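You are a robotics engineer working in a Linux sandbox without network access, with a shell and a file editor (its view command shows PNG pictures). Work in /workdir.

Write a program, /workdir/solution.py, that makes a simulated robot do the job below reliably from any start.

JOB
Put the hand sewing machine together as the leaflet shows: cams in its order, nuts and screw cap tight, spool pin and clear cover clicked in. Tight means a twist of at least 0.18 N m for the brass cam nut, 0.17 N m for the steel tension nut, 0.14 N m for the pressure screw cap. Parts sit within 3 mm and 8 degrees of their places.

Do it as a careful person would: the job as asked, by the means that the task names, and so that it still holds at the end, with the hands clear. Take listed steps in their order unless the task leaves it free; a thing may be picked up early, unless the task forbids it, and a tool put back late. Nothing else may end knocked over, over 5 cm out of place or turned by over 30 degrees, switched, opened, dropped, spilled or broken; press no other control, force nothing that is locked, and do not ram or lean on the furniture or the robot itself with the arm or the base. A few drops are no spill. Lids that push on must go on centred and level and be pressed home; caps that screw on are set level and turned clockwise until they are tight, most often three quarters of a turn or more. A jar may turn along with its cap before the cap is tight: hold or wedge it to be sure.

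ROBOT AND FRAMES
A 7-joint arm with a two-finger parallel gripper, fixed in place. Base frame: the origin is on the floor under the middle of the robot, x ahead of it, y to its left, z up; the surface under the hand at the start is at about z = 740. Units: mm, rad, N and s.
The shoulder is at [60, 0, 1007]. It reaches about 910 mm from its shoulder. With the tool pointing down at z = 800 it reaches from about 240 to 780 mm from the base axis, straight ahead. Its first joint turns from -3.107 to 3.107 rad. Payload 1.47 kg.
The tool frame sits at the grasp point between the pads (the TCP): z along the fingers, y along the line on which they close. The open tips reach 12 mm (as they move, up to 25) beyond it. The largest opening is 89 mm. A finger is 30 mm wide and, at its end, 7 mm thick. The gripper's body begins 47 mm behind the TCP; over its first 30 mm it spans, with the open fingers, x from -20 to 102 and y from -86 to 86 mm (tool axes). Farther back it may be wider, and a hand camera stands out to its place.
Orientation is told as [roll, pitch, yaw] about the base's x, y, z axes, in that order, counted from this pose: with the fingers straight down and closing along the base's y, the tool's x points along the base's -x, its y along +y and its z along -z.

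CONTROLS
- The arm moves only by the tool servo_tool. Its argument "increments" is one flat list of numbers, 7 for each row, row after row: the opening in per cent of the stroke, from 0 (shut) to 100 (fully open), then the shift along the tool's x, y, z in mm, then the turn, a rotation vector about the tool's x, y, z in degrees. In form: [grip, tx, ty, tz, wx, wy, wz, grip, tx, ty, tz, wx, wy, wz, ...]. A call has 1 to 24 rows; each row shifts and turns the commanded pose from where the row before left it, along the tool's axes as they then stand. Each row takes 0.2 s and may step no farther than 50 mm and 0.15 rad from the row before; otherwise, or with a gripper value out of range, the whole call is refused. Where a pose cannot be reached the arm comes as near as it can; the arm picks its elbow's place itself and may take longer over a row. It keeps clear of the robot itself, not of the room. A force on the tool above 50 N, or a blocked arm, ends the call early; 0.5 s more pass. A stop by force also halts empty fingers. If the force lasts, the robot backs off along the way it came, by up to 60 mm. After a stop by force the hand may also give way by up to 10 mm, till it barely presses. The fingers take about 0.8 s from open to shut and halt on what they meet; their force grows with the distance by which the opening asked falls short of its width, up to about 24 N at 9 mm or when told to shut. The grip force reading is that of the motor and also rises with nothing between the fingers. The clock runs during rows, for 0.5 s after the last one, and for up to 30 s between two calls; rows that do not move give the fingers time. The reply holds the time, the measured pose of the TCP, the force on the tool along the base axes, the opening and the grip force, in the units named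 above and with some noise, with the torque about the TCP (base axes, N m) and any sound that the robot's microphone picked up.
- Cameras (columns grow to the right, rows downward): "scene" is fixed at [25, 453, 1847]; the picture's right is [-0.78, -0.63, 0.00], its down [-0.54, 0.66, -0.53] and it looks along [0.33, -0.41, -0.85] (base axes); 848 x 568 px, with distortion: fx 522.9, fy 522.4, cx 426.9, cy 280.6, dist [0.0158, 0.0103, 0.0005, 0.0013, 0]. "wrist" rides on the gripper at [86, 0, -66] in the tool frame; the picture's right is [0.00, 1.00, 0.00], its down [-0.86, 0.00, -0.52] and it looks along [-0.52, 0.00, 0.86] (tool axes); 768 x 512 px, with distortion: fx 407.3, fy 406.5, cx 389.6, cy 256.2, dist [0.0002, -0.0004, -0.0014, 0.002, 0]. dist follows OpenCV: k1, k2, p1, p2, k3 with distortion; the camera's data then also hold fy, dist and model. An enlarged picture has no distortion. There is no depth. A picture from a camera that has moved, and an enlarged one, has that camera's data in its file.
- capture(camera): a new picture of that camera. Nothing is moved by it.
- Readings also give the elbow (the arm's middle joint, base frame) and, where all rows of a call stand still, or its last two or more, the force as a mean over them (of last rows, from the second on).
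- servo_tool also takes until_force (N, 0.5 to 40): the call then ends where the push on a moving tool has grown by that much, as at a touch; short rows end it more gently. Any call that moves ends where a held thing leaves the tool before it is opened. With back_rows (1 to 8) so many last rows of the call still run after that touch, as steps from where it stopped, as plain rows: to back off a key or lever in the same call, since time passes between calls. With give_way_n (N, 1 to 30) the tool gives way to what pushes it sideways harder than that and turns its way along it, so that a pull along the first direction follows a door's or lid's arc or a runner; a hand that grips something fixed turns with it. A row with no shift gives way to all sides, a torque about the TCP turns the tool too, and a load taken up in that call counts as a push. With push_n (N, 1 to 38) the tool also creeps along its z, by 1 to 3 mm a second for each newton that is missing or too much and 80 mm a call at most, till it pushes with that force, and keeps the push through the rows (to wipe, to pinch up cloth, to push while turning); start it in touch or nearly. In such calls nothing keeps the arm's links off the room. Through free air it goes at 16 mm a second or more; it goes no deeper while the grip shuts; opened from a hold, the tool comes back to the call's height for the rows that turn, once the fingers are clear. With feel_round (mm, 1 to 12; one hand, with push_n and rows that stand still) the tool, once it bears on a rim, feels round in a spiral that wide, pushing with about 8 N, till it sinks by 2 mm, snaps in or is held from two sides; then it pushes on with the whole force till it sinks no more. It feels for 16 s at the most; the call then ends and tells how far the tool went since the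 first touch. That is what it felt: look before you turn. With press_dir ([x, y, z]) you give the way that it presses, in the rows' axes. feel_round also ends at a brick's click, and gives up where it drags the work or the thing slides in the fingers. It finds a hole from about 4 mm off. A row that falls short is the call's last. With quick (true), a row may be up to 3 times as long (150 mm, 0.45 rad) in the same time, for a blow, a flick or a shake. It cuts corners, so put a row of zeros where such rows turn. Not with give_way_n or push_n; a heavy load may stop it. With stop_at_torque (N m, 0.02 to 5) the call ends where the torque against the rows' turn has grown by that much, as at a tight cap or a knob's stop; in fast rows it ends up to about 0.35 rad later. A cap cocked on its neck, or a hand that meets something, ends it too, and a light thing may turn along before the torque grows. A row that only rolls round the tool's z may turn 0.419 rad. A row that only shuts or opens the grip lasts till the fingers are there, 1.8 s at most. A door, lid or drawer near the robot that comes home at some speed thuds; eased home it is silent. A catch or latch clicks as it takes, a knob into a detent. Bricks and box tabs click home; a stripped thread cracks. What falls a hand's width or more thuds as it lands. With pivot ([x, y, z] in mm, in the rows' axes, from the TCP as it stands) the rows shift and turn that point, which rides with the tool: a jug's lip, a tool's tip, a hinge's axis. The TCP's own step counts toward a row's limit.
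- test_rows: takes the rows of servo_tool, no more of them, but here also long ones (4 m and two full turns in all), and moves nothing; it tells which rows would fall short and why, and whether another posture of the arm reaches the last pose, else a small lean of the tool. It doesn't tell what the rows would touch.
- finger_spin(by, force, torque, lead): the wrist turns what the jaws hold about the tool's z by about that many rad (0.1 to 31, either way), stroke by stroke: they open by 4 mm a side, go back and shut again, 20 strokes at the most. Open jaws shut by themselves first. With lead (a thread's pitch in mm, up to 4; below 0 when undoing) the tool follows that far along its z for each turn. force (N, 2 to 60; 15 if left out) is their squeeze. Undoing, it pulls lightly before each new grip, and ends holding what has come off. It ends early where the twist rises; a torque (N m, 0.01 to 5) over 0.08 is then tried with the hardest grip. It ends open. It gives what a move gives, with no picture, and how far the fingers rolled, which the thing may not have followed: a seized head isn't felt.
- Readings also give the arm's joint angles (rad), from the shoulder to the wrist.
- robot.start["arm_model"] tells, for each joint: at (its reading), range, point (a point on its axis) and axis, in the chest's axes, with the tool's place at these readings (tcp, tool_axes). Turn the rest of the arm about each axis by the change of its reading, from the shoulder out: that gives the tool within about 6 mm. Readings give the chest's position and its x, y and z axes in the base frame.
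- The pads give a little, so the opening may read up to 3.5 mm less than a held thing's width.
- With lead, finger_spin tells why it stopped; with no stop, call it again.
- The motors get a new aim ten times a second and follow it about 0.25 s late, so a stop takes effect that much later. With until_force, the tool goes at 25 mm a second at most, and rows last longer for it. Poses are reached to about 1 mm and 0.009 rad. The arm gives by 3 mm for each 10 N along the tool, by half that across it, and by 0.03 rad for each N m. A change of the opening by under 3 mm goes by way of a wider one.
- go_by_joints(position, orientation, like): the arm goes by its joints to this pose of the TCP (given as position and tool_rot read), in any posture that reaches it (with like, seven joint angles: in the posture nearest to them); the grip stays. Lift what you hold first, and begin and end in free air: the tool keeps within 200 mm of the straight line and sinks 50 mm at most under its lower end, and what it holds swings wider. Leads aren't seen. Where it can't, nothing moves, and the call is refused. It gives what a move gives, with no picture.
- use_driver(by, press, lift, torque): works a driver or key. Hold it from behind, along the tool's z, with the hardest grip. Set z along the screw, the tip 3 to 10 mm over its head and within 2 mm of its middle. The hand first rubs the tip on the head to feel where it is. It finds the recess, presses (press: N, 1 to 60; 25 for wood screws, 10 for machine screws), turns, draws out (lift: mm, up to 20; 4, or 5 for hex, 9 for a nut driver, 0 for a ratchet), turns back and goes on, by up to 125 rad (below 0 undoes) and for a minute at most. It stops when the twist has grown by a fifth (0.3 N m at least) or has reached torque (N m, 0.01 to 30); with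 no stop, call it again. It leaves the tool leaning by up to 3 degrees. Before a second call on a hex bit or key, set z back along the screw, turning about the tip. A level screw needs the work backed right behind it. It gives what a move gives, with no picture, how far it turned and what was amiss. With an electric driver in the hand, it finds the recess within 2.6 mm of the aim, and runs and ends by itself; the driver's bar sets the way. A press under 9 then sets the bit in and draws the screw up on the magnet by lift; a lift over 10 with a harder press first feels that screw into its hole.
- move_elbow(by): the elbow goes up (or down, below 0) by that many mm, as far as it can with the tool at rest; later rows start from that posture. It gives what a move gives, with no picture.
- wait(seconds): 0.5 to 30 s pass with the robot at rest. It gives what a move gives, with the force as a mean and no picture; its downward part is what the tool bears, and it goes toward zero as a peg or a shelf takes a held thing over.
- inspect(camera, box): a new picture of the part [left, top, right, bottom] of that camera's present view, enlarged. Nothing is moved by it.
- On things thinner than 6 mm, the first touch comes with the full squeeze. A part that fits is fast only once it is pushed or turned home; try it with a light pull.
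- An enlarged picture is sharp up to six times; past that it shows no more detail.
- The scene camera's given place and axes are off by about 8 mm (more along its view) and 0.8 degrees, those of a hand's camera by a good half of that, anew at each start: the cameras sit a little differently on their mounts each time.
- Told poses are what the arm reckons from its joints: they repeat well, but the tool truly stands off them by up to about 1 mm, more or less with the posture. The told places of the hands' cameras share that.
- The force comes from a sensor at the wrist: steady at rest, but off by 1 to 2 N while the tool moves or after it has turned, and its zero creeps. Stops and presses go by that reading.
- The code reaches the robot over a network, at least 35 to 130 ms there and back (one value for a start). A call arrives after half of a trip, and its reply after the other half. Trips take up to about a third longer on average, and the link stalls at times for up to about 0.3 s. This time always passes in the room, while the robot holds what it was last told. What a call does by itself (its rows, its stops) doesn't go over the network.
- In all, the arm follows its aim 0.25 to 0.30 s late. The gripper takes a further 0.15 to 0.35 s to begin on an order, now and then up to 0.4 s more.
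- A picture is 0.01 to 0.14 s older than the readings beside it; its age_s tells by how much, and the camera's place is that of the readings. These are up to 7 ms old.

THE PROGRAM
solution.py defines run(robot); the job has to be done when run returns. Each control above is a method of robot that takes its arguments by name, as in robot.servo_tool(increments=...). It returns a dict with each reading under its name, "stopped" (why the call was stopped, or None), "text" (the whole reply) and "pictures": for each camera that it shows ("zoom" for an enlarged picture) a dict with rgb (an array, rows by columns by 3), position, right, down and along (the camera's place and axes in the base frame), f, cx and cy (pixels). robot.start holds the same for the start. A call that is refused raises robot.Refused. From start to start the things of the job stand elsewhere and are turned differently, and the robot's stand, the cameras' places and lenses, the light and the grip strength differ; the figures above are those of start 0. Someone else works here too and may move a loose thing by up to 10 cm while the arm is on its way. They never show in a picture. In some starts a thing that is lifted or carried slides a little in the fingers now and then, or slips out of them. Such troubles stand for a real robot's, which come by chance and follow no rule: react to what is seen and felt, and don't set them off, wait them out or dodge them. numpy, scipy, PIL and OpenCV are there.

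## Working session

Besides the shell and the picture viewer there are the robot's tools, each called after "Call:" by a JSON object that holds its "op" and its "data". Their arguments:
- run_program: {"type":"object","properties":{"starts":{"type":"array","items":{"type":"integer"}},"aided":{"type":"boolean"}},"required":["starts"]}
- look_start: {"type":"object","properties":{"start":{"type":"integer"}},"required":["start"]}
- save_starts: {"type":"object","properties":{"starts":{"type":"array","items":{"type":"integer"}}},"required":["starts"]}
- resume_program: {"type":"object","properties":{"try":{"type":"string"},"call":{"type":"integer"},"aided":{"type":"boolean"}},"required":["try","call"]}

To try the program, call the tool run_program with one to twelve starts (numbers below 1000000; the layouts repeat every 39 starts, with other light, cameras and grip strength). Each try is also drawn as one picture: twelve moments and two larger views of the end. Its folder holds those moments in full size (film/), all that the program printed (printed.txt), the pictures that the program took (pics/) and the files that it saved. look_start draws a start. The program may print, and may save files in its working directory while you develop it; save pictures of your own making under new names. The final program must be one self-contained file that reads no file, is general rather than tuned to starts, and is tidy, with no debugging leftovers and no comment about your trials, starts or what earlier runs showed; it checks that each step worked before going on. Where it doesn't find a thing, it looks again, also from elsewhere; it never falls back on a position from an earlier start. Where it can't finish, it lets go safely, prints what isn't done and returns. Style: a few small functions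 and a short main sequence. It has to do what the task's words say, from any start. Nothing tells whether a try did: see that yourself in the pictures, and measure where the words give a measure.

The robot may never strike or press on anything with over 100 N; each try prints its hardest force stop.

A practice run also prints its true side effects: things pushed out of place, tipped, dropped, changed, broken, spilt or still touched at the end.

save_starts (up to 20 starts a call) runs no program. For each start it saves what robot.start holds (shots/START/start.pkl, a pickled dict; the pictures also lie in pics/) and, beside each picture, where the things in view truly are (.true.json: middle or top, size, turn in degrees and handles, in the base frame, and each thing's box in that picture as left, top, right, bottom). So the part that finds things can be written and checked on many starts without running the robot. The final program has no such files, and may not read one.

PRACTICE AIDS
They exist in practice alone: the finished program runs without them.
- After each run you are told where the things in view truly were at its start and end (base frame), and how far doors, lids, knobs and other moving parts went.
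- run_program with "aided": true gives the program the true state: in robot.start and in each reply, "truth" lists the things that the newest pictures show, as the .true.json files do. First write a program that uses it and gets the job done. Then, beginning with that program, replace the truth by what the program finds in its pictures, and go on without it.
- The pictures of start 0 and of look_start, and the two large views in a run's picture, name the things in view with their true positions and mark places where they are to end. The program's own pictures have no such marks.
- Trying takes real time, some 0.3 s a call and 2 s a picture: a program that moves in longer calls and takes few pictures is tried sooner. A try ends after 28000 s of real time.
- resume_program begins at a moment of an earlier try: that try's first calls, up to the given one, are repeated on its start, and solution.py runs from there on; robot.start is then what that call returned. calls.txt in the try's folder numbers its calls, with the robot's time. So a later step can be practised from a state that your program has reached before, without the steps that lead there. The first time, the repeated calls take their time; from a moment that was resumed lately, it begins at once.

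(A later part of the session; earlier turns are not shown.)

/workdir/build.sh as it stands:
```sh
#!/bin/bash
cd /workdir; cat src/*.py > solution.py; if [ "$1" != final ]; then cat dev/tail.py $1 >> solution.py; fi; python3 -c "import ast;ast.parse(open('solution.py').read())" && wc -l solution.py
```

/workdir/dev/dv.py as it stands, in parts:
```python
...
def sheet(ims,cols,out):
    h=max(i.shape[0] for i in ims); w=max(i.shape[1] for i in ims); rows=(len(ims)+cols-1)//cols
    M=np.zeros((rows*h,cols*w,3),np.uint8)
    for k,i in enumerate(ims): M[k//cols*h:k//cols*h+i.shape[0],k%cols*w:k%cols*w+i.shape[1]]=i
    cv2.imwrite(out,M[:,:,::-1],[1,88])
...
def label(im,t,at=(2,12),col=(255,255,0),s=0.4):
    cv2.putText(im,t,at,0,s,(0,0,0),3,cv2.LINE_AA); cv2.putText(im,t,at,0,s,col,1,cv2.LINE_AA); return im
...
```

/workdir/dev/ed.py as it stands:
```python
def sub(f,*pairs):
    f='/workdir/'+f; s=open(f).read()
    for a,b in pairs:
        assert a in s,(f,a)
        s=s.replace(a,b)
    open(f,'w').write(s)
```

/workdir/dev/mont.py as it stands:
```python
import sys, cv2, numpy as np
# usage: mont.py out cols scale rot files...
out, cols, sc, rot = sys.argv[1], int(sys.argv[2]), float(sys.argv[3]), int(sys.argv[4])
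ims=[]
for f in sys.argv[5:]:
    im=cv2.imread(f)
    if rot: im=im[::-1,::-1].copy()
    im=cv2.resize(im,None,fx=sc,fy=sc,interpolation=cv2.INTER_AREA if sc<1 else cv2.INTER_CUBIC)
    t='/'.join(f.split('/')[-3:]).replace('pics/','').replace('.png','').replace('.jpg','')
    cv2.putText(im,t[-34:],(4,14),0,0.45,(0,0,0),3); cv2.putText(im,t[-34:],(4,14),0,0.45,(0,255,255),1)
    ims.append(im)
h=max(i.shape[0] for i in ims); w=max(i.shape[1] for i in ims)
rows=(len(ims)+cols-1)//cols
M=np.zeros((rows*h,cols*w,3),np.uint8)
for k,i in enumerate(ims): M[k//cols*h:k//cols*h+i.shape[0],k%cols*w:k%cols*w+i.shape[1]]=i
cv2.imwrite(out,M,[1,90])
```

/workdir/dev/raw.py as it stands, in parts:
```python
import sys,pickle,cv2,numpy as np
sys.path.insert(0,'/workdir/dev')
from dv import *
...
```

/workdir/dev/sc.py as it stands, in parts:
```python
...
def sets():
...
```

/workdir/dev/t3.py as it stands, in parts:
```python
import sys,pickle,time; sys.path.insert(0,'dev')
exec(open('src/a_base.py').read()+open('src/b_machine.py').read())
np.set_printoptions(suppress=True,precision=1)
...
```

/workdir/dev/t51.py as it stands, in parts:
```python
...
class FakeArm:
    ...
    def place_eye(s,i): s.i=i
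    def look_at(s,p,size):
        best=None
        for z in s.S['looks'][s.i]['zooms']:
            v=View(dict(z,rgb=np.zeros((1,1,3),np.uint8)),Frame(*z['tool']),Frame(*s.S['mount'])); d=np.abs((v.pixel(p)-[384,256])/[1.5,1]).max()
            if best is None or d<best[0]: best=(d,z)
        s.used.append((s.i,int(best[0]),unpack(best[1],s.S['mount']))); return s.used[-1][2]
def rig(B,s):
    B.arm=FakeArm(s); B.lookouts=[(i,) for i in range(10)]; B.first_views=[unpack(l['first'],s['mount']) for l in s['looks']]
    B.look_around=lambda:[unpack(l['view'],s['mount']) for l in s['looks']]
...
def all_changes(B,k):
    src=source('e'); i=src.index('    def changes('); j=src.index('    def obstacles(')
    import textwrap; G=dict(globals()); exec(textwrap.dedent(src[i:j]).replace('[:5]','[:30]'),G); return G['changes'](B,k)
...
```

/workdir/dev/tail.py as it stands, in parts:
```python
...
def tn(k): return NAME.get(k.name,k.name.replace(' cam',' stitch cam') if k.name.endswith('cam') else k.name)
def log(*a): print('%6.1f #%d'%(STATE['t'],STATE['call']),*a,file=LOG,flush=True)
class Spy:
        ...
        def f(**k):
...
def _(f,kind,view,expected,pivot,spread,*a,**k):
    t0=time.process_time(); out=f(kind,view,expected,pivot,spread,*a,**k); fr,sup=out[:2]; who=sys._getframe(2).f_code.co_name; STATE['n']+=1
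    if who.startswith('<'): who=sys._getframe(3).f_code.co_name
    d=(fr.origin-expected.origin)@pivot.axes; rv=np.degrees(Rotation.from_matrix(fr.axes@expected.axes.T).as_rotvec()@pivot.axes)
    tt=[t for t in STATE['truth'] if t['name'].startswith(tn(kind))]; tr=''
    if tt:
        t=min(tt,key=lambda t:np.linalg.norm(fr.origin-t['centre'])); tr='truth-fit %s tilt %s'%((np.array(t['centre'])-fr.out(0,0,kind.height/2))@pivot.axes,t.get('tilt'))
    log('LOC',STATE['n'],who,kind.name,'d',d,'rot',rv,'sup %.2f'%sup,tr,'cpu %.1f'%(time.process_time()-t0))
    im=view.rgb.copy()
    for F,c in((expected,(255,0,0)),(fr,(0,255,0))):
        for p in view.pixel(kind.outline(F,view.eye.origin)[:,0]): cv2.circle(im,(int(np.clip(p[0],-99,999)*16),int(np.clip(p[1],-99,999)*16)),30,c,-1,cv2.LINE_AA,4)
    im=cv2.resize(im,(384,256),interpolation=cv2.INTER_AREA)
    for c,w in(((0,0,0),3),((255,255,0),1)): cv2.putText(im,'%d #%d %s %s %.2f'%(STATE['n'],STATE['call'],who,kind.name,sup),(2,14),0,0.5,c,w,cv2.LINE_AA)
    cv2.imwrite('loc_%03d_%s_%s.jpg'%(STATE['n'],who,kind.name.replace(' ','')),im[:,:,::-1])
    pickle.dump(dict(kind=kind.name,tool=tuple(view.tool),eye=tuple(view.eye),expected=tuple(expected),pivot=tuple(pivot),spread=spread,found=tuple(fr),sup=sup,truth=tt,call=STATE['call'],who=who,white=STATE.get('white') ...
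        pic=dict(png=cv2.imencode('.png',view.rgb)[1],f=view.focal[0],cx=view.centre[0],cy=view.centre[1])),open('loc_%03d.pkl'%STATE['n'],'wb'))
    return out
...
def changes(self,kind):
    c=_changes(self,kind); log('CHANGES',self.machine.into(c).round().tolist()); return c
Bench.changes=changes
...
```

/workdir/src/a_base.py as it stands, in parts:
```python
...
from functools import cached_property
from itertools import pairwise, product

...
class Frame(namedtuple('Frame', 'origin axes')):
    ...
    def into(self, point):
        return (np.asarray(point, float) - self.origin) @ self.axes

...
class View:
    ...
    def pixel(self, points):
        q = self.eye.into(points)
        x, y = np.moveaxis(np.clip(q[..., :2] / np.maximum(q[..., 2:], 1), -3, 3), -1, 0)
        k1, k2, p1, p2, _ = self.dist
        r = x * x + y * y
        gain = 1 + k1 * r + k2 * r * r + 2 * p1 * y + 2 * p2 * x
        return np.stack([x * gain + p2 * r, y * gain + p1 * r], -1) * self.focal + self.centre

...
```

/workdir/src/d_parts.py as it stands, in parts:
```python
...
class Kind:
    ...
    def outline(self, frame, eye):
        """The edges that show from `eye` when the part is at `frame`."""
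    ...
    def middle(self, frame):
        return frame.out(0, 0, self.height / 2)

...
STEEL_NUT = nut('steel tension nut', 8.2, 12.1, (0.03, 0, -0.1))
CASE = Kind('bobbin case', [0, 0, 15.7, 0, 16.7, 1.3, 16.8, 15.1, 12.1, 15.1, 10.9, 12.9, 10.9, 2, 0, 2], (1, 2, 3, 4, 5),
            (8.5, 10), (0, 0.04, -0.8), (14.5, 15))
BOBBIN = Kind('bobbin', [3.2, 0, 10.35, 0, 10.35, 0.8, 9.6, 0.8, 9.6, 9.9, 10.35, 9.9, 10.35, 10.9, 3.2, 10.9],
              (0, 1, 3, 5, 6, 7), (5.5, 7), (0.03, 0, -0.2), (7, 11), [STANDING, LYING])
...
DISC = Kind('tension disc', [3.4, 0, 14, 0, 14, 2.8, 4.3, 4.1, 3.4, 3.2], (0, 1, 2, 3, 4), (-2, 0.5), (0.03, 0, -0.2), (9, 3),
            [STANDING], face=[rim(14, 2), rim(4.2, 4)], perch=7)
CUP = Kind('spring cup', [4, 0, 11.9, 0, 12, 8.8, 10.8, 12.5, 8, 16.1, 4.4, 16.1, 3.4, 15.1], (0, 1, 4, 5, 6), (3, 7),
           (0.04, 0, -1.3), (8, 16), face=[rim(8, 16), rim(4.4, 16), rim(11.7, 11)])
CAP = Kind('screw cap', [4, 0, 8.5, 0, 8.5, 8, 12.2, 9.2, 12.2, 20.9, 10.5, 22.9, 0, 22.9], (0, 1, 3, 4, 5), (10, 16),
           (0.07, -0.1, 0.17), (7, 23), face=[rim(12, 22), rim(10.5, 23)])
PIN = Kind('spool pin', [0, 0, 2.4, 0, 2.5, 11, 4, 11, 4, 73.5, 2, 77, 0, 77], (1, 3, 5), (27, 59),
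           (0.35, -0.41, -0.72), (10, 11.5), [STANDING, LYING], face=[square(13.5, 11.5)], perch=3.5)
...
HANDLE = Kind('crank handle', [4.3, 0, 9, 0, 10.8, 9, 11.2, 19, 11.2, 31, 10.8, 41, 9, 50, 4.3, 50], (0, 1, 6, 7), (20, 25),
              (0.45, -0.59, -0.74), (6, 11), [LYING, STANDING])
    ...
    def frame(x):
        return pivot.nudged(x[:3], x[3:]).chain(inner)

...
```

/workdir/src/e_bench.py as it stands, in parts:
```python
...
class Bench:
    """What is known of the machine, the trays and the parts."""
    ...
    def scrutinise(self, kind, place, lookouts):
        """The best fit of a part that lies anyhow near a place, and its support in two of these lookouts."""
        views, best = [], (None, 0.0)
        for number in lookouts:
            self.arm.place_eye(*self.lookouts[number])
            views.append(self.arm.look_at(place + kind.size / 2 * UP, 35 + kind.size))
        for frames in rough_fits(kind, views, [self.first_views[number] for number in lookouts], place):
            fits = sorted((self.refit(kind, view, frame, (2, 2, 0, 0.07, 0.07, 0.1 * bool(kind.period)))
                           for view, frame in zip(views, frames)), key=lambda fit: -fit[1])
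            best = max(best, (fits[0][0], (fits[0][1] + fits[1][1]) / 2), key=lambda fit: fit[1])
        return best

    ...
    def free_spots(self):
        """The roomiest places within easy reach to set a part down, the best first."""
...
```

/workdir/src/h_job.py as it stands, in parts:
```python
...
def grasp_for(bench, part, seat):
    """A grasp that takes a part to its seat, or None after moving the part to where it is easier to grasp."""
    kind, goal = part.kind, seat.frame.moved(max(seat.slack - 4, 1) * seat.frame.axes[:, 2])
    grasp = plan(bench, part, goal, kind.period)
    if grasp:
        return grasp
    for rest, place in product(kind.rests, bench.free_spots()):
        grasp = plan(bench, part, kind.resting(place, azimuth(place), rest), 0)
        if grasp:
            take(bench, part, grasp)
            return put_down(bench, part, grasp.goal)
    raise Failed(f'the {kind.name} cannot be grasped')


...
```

```bash
cd /workdir && cat > dev/t53.py <<'E'
from t51 import *
import random
random.seed(int(sys.argv[1])); ims=[]
for n,(name,B,s) in enumerate(sets()):
    if n%2!=int(sys.argv[1]): continue
    rig(B,s); ch=all_changes(B,CAP); cnt=0
    for r,(p,lk) in enumerate(ch[:22]):
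        if any(np.linalg.norm((p-t['centre'])[:2])<55 for k,t in s['items']): continue
        B.arm.used=[]
        for i in lk: B.arm.place_eye(i); B.arm.look_at(p,0)
        if sorted(u[1] for u in B.arm.used)[1]>120: continue
        cnt+=1
        if cnt>3: break
        out=[]
        for k in (PIN,DISC,BOBBIN,CASE,CAP,HANDLE,CUP,STEEL_NUT):
            B.arm.used=[]; f,sup=B.scrutinise(k,p,lk); out.append('%s %.2f'%(k.name.split()[-1],sup))
        print(name,r,B.machine.into(p).round(),' '.join(out),flush=True)
        v=min(B.arm.used,key=lambda u:u[1])[2]; q=np.clip(v.pixel(p),200,[568,312]).astype(int)
        ims.append(label(cv2.resize(v.rgb[q[1]-200:q[1]+200,q[0]-200:q[0]+200],(160,160),interpolation=cv2.INTER_AREA),'%s %d'%(name[5:],r)))
sheet(ims,9,'v/%s.jpg'%'ab'[int(sys.argv[1])])
E
export OMP_NUM_THREADS=1; (python3 dev/t53.py 0 > /tmp/o0 2>&1 & python3 dev/t53.py 1 > /tmp/o1 2>&1; wait); cat /tmp/o0 /tmp/o1;  python3 dev/mont.py v/c.jpg 1 1 0 v/a.jpg v/b.jpg
```

```text
start4_15 4 [226.  80.   0.] pin 0.41 disc 0.71 bobbin 0.23 case 0.33 cap 0.31 handle 0.45 cup 0.51 nut 0.30
start4_15 8 [214.  23.   0.] pin 0.38 disc 0.30 bobbin 0.22 case 0.39 cap 0.24 handle 0.42 cup 0.50 nut 0.29
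start4_15 9 [-233.   11.    9.] pin 0.52 disc 0.58 bobbin 0.36 case 0.45 cap 0.41 handle 0.78 cup 0.53 nut 0.45
start6_15 11 [300. 152.   0.] pin 0.28 disc 0.45 bobbin 0.38 case 0.25 cap 0.25 handle 0.32 cup 0.60 nut 0.32
start7_15 3 [-444. -137.    0.] pin 0.41 disc 0.45 bobbin 0.43 case 0.28 cap 0.28 handle 0.34 cup 0.48 nut 0.35
start7_15 8 [332.  44.   9.] pin 0.43 disc 0.00 bobbin 0.11 case 0.09 cap 0.12 handle 0.21 cup 0.26 nut 0.11
start7_15 14 [326. -31.   9.] pin 0.51 disc 0.27 bobbin 0.34 case 0.15 cap 0.21 handle 0.31 cup 0.36 nut 0.33
start9_15 8 [331. -34.   9.] pin 0.53 disc 0.35 bobbin 0.37 case 0.14 cap 0.25 handle 0.29 cup 0.31 nut 0.31
start9_15 9 [439. -55.   9.] pin 0.21 disc 0.21 bobbin 0.13 case 0.12 cap 0.06 handle 0.10 cup 0.10 nut 0.10
start9_15 10 [472. 150.   0.] pin 0.47 disc 0.38 bobbin 0.37 case 0.36 cap 0.35 handle 0.45 cup 0.41 nut 0.36
start4_7 1 [-23. 215.   0.] pin 0.72 disc 0.53 bobbin 0.43 case 0.38 cap 0.36 handle 0.29 cup 0.40 nut 0.46
start4_7 4 [-191.  166.    0.] pin 0.70 disc 0.52 bobbin 0.41 case 0.47 cap 0.76 handle 0.43 cup 0.51 nut 0.34
start4_7 7 [306.  -7.   9.] pin 0.46 disc 0.39 bobbin 0.32 case 0.60 cap 0.33 handle 0.46 cup 0.41 nut 0.40
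start6_7 3 [-76. -49.  60.] pin 0.59 disc 0.56 bobbin 0.50 case 0.35 cap 0.38 handle 0.46 cup 0.48 nut 0.52
start6_7 4 [ 410. -165.    9.] pin 0.44 disc 0.56 bobbin 0.39 case 0.27 cap 0.39 handle 0.31 cup 0.38 nut 0.37
start6_7 5 [391. -42.   9.] pin 0.51 disc 0.27 bobbin 0.04 case 0.09 cap 0.03 handle 0.32 cup 0.06 nut 0.06
start7_7 1 [-258.  246.    0.] pin 0.64 disc 0.37 bobbin 0.35 case 0.31 cap 0.28 handle 0.24 cup 0.39 nut 0.37
start7_7 5 [-164.  119.    0.] pin 0.41 disc 0.46 bobbin 0.46 case 0.38 cap 0.67 handle 0.56 cup 0.49 nut 0.36
start7_7 7 [-274.   26.    9.] pin 0.17 disc 0.35 bobbin 0.11 case 0.11 cap 0.15 handle 0.23 cup 0.19 nut 0.02
start9_7 1 [-105.  140.    0.] pin 0.68 disc 0.57 bobbin 0.49 case 0.35 cap 0.58 handle 0.41 cup 0.50 nut 0.61
start9_7 5 [   1. -127.    0.] pin 0.47 disc 0.47 bobbin 0.40 case 0.35 cap 0.38 handle 0.42 cup 0.45 nut 0.43
start9_7 7 [-372.  -65.    9.] pin 0.07 disc 0.16 bobbin 0.06 case 0.07 cap 0.17 handle 0.12 cup 0.16 nut 0.26
```

View /workdir/v/c.jpg

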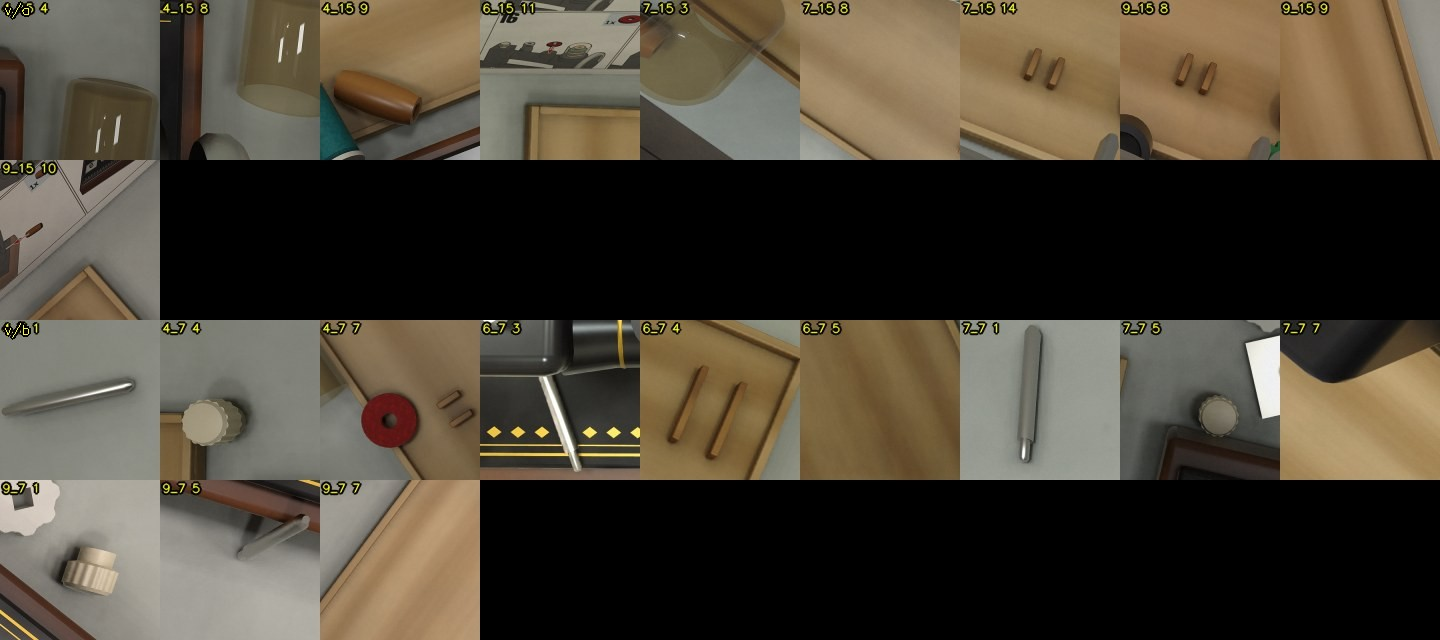

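```bash
cd /workdir && cat > /tmp/e4.py <<'E'
import sys; sys.path.insert(0,'/workdir/dev')
from ed import sub
sub('src/a_base.py',('import pairwise, product','import combinations, pairwise, product'))
sub('src/e_bench.py',
('''            best = max(best, (fits[0][0], (fits[0][1] + fits[1][1]) / 2), key=lambda fit: fit[1])
''','''            for (frame, support), (other, more) in combinations(fits, 2):
                apart = max(np.linalg.norm(frame.out(0, 0, z) - other.out(0, 0, z)) for z in (0, kind.height))
                best = max(best, (frame, (support + more) / 2 - 0.015 * max(apart - 3, 0)), key=lambda fit: fit[1])
'''),
('''and its support in two of these lookouts."""''','''and its support from two lookouts that agree on it."""'''))
sub('src/h_job.py',
('''product(kind.rests, bench.free_spots())''','''product([*kind.rests, part.frame.slope], bench.free_spots())'''))
sub('dev/tail.py',("log('CHANGES',self.machine.into(c).round().tolist()); return c","log('CHANGES',[self.machine.into(p).round().tolist() for p,_ in c]); return c\n_scr=Bench.scrutinise\ndef scrutinise(self,kind,place,lk):\n    t0=time.process_time(); STATE['quiet']=[]; f,s=_scr(self,kind,place,lk); q=STATE.pop('quiet'); STATE['n']+=1\n    tt=[t for t in STATE['truth'] if t['name'].startswith(tn(kind))]\n    log('SCRUT',STATE['n'],kind.name,lk,f and self.machine.into(kind.middle(f)),f and 'slope %.0f'%np.degrees(f.slope),'sup %.2f'%s,[(self.machine.into(t['centre']).round().tolist(),t.get('tilt')) for t in tt],'cpu %.1f'%(time.process_time()-t0))\n    ims=[]\n    for v in q[:3]:\n        im=v.rgb.copy()\n        for p in v.pixel(kind.outline(f,v.eye.origin)[:,0]) if f else []: cv2.circle(im,(int(np.clip(p[0],-99,999)),int(np.clip(p[1],-99,999))),1,(0,255,0),-1)\n        ims.append(cv2.resize(im,(384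,256),interpolation=cv2.INTER_AREA))\n    cv2.imwrite('loc_%03d_scrut_%s.jpg'%(STATE['n'],kind.name.replace(' ','')),np.hstack(ims)[:,:,::-1]); return f,s\nBench.scrutinise=scrutinise"),
("    t0=time.process_time(); out=f(kind,view,expected,pivot,spread,*a,**k); fr,sup=out[:2]; who=sys._getframe(2).f_code.co_name; STATE['n']+=1\n    if who.startswith('<'): who=sys._getframe(3).f_code.co_name","    t0=time.process_time(); out=f(kind,view,expected,pivot,spread,*a,**k); fr,sup=out[:2]; who=sys._getframe(2).f_code.co_name\n    if 'quiet' in STATE: STATE['quiet'].append(view); return out\n    STATE['n']+=1\n    if who=='refit': who=sys._getframe(3).f_code.co_name"))
E
python3 /tmp/e4.py; export OMP_NUM_THREADS=1; (python3 dev/t53.py 0 > /tmp/o0 2>&1 & python3 dev/t53.py 1 > /tmp/o1 2>&1; wait); cat /tmp/o0 /tmp/o1; (python3 dev/t51.py 0 > /tmp/o0 2>&1 & python3 dev/t51.py 1 > /tmp/o1 2>&1; wait); sort -n /tmp/o0 /tmp/o1 | sed 's/| rank.*sup/sup/' | awk '{printf "%s%s", $0, (NR%2? "   ||   ":"\n")}'
```

```text
start4_15 4 [226.  80.   0.] pin 0.05 disc 0.71 bobbin 0.19 case 0.23 cap 0.20 handle 0.42 cup 0.20 nut 0.25
start4_15 8 [214.  23.   0.] pin 0.00 disc 0.23 bobbin 0.09 case 0.15 cap 0.13 handle 0.25 cup 0.49 nut 0.11
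start4_15 9 [-233.   11.    9.] pin 0.33 disc 0.51 bobbin 0.32 case 0.40 cap 0.36 handle 0.78 cup 0.40 nut 0.43
start6_15 11 [300. 152.   0.] pin 0.05 disc 0.02 bobbin 0.03 case 0.09 cap 0.14 handle 0.02 cup 0.25 nut 0.12
start7_15 3 [-444. -137.    0.] pin 0.36 disc 0.18 bobbin 0.15 case 0.16 cap 0.03 handle 0.11 cup 0.00 nut 0.20
start7_15 8 [332.  44.   9.] pin 0.27 disc 0.00 bobbin 0.00 case 0.00 cap 0.00 handle 0.00 cup 0.00 nut 0.00
start7_15 14 [326. -31.   9.] pin 0.20 disc 0.17 bobbin 0.30 case 0.00 cap 0.21 handle 0.21 cup 0.31 nut 0.31
start9_15 8 [331. -34.   9.] pin 0.17 disc 0.24 bobbin 0.30 case 0.02 cap 0.19 handle 0.21 cup 0.27 nut 0.24
start9_15 9 [439. -55.   9.] pin 0.00 disc 0.00 bobbin 0.00 case 0.00 cap 0.00 handle 0.00 cup 0.00 nut 0.00
start9_15 10 [472. 150.   0.] pin 0.28 disc 0.26 bobbin 0.30 case 0.17 cap 0.03 handle 0.31 cup 0.38 nut 0.36
start4_7 1 [-23. 215.   0.] pin 0.70 disc 0.49 bobbin 0.38 case 0.35 cap 0.26 handle 0.19 cup 0.33 nut 0.45
start4_7 4 [-191.  166.    0.] pin 0.67 disc 0.50 bobbin 0.39 case 0.47 cap 0.76 handle 0.41 cup 0.51 nut 0.34
start4_7 7 [306.  -7.   9.] pin 0.24 disc 0.39 bobbin 0.32 case 0.59 cap 0.24 handle 0.22 cup 0.38 nut 0.33
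start6_7 3 [-76. -49.  60.] pin 0.47 disc 0.53 bobbin 0.50 case 0.27 cap 0.35 handle 0.44 cup 0.45 nut 0.35
start6_7 4 [ 410. -165.    9.] pin 0.37 disc 0.52 bobbin 0.36 case 0.22 cap 0.38 handle 0.16 cup 0.37 nut 0.37
start6_7 5 [391. -42.   9.] pin 0.34 disc 0.27 bobbin 0.00 case 0.00 cap 0.00 handle 0.29 cup 0.00 nut 0.00
start7_7 1 [-258.  246.    0.] pin 0.64 disc 0.31 bobbin 0.30 case 0.26 cap 0.15 handle 0.19 cup 0.32 nut 0.37
start7_7 5 [-164.  119.    0.] pin 0.22 disc 0.40 bobbin 0.42 case 0.35 cap 0.67 handle 0.55 cup 0.29 nut 0.34
start7_7 7 [-274.   26.    9.] pin 0.13 disc 0.33 bobbin 0.01 case 0.06 cap 0.00 handle 0.00 cup 0.17 nut 0.00
start9_7 1 [-105.  140.    0.] pin 0.30 disc 0.56 bobbin 0.44 case 0.35 cap 0.58 handle 0.31 cup 0.49 nut 0.51
start9_7 5 [   1. -127.    0.] pin 0.37 disc 0.39 bobbin 0.29 case 0.32 cap 0.26 handle 0.37 cup 0.45 nut 0.34
start9_7 7 [-372.  -65.    9.] pin 0.00 disc 0.01 bobbin 0.01 case 0.00 cap 0.03 handle 0.00 cup 0.00 nut 0.26
0 4_15 green cam 180 sup 0.89 slope 0 [-1. -1.  0.] 6s   ||   1 4_15 thread sp 97 sup 0.95 slope 90 [ 0.  0. -3.] 5s
2 4_15 yellow ca 0 sup 0.82 slope 0 [-2. -1. -4.] 5s   ||   3 4_15 tension d 23 sup 0.67 slope 34 [-0.  0.  3.] 1s
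5 4_15 steel ten 33 sup 0.76 slope 34 [ 0. -1.  0.] 2s   ||   6 4_15 cover pla 13 sup 0.72 slope 10 [-0.  1. -2.] 11s
7 4_15 blue cam 180 sup 0.90 slope 0 [-1. -1.  0.] 5s   ||   8 4_7 bobbin ca 180 sup 0.89 slope 180 [ 0. -1.  1.] 3s
9 4_7 crank han 101 sup 0.88 slope 76 [-0. -0.  1.] 4s   ||   10 4_7 tension d 37 sup 0.79 slope 33 [ 0. -0.  1.] 1s
11 4_7 brass cam 0 sup 0.78 slope 0 [-0. -1. -0.] 2s   ||   12 4_7 bobbin 90 sup 0.33 slope 0 [ 3. -3. -4.] 1s
13 4_7 clear cov 90 sup 0.67 slope 90 [-1. -1.  0.] 17s   ||   14 4_7 spool pin 90 sup 0.76 slope 90 [14.  6.  0.] 12s
15 6_15 white cam 0 sup 0.57 slope 47 [-4.  1.  0.] 5s   ||   16 6_15 tension d 66 sup 0.52 slope 64 [-1. -0.  1.] 1s
17 6_15 tension d 0 sup 0.80 slope 0 [ 0. -1.  1.] 1s   ||   18 6_15 bobbin 0 sup 0.36 slope 0 [-1. -1. -0.] 1s
19 6_15 steel ten 0 sup 0.34 slope 15 [23. 15.  3.] 2s   ||   20 6_15 green cam 10 sup 0.93 slope 11 [-0. -0.  0.] 5s
21 6_15 thread sp 17 sup 0.68 slope 16 [-3. -3. -6.] 5s   ||   22 6_15 brass cam 0 sup 0.77 slope 0 [ 0. -0.  1.] 2s
23 6_7 bobbin ca 0 sup 0.88 slope 0 [ 1. -0.  2.] 3s   ||   24 6_7 spool fel 180 sup 0.87 slope 0 [ 0. -1.  1.] 2s
25 6_7 red cam 24 sup 0.92 slope 23 [-0.  1.  0.] 5s   ||   26 6_7 spool pin 90 sup 0.47 slope 90 [ -3. -30.   0.] 12s
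27 7_15 spool fel 0 sup 0.96 slope 0 [-0. -1.  1.] 1s   ||   28 7_15 brass cam 0 sup 0.82 slope 0 [-0. -1.  0.] 2s
29 7_15 green cam 180 sup 0.96 slope 0 [ 0. -1.  0.] 6s   ||   30 7_15 clear cov 5 sup 0.48 slope 0 [-1.  0. -3.] 19s
31 7_15 tension d 0 sup 0.65 slope 0 [ 0. -1.  0.] 1s   ||   32 7_15 bobbin 180 sup 0.87 slope 0 [-1.  0. -1.] 2s
33 7_7 bobbin ca 43 sup 0.79 slope 43 [-0. -1.  0.] 3s   ||   34 7_7 crank han 88 sup 0.85 slope 90 [-0. -1.  0.] 4s
35 7_7 cover pla 0 sup 0.85 slope 0 [ 0. -1.  0.] 11s   ||   36 7_7 red cam 22 sup 0.81 slope 19 [-1. -1. -0.] 6s
37 7_7 blue cam 0 sup 0.92 slope 0 [-0. -0.  1.] 5s   ||   38 7_7 white cam 180 sup 0.91 slope 0 [-1. -1.  0.] 5s
39 7_7 spool pin 90 sup 0.64 slope 90 [ 9.  5. -0.] 13s   ||   40 9_15 clear cov 12 sup 0.40 slope 15 [ 5.  6. -7.] 19s
41 9_15 bobbin 9 sup 0.53 slope 14 [ -4.   3. -10.] 2s   ||   42 9_15 tension d 180 sup 0.35 slope 25 [ 1. -6.  6.] 1s
43 9_15 thread sp 90 sup 0.93 slope 90 [2. 0. 1.] 6s   ||   44 9_15 white cam 169 sup 0.92 slope 11 [2. 0. 0.] 5s
45 9_15 spool fel 0 sup 0.88 slope 0 [ 1. -1.  1.] 1s   ||   46 9_7 bobbin ca 44 sup 0.84 slope 44 [ 2. -1.  1.] 3s
47 9_7 brass cam 180 sup 0.93 slope 180 [1. 1. 1.] 2s   ||   48 9_7 spring cu 180 sup 0.72 slope 180 [3. 1. 0.] 2s
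49 9_7 cover pla 22 sup 0.58 slope 26 [1. 8. 3.] 11s   ||   50 9_7 green cam 9 sup 0.94 slope 0 [-0.  0. -3.] 5s
51 9_7 screw cap 90 sup 0.58 slope 90 [-2.  6.  0.] 3s   ||   
```

```bash
cd /workdir; ls; wc -l src/*.py dev/tail.py; cat build.sh; ls runs | tail -20
```

```text
build.sh
dev
old
pics
runs
shots
solution.py
src
start0
v
  408 src/a_base.py
   98 src/b_machine.py
   43 src/c_table.py
  205 src/d_parts.py
  236 src/e_bench.py
  117 src/f_plan.py
   97 src/g_skills.py
  169 src/h_job.py
  116 dev/tail.py
 1489 total
#!/bin/bash
cd /workdir; cat src/*.py > solution.py; if [ "$1" != final ]; then cat dev/tail.py $1 >> solution.py; fi; python3 -c "import ast;ast.parse(open('solution.py').read())" && wc -l solution.py
022_start10
022_start20
022_start3
023_start10
024_start1
024_start10
024_start3
024_start8
025_start1
025_start10
025_start3
025_start8
026_start13
026_start2
026_start24
026_start5
027_start4
027_start6
027_start7
027_start9
```

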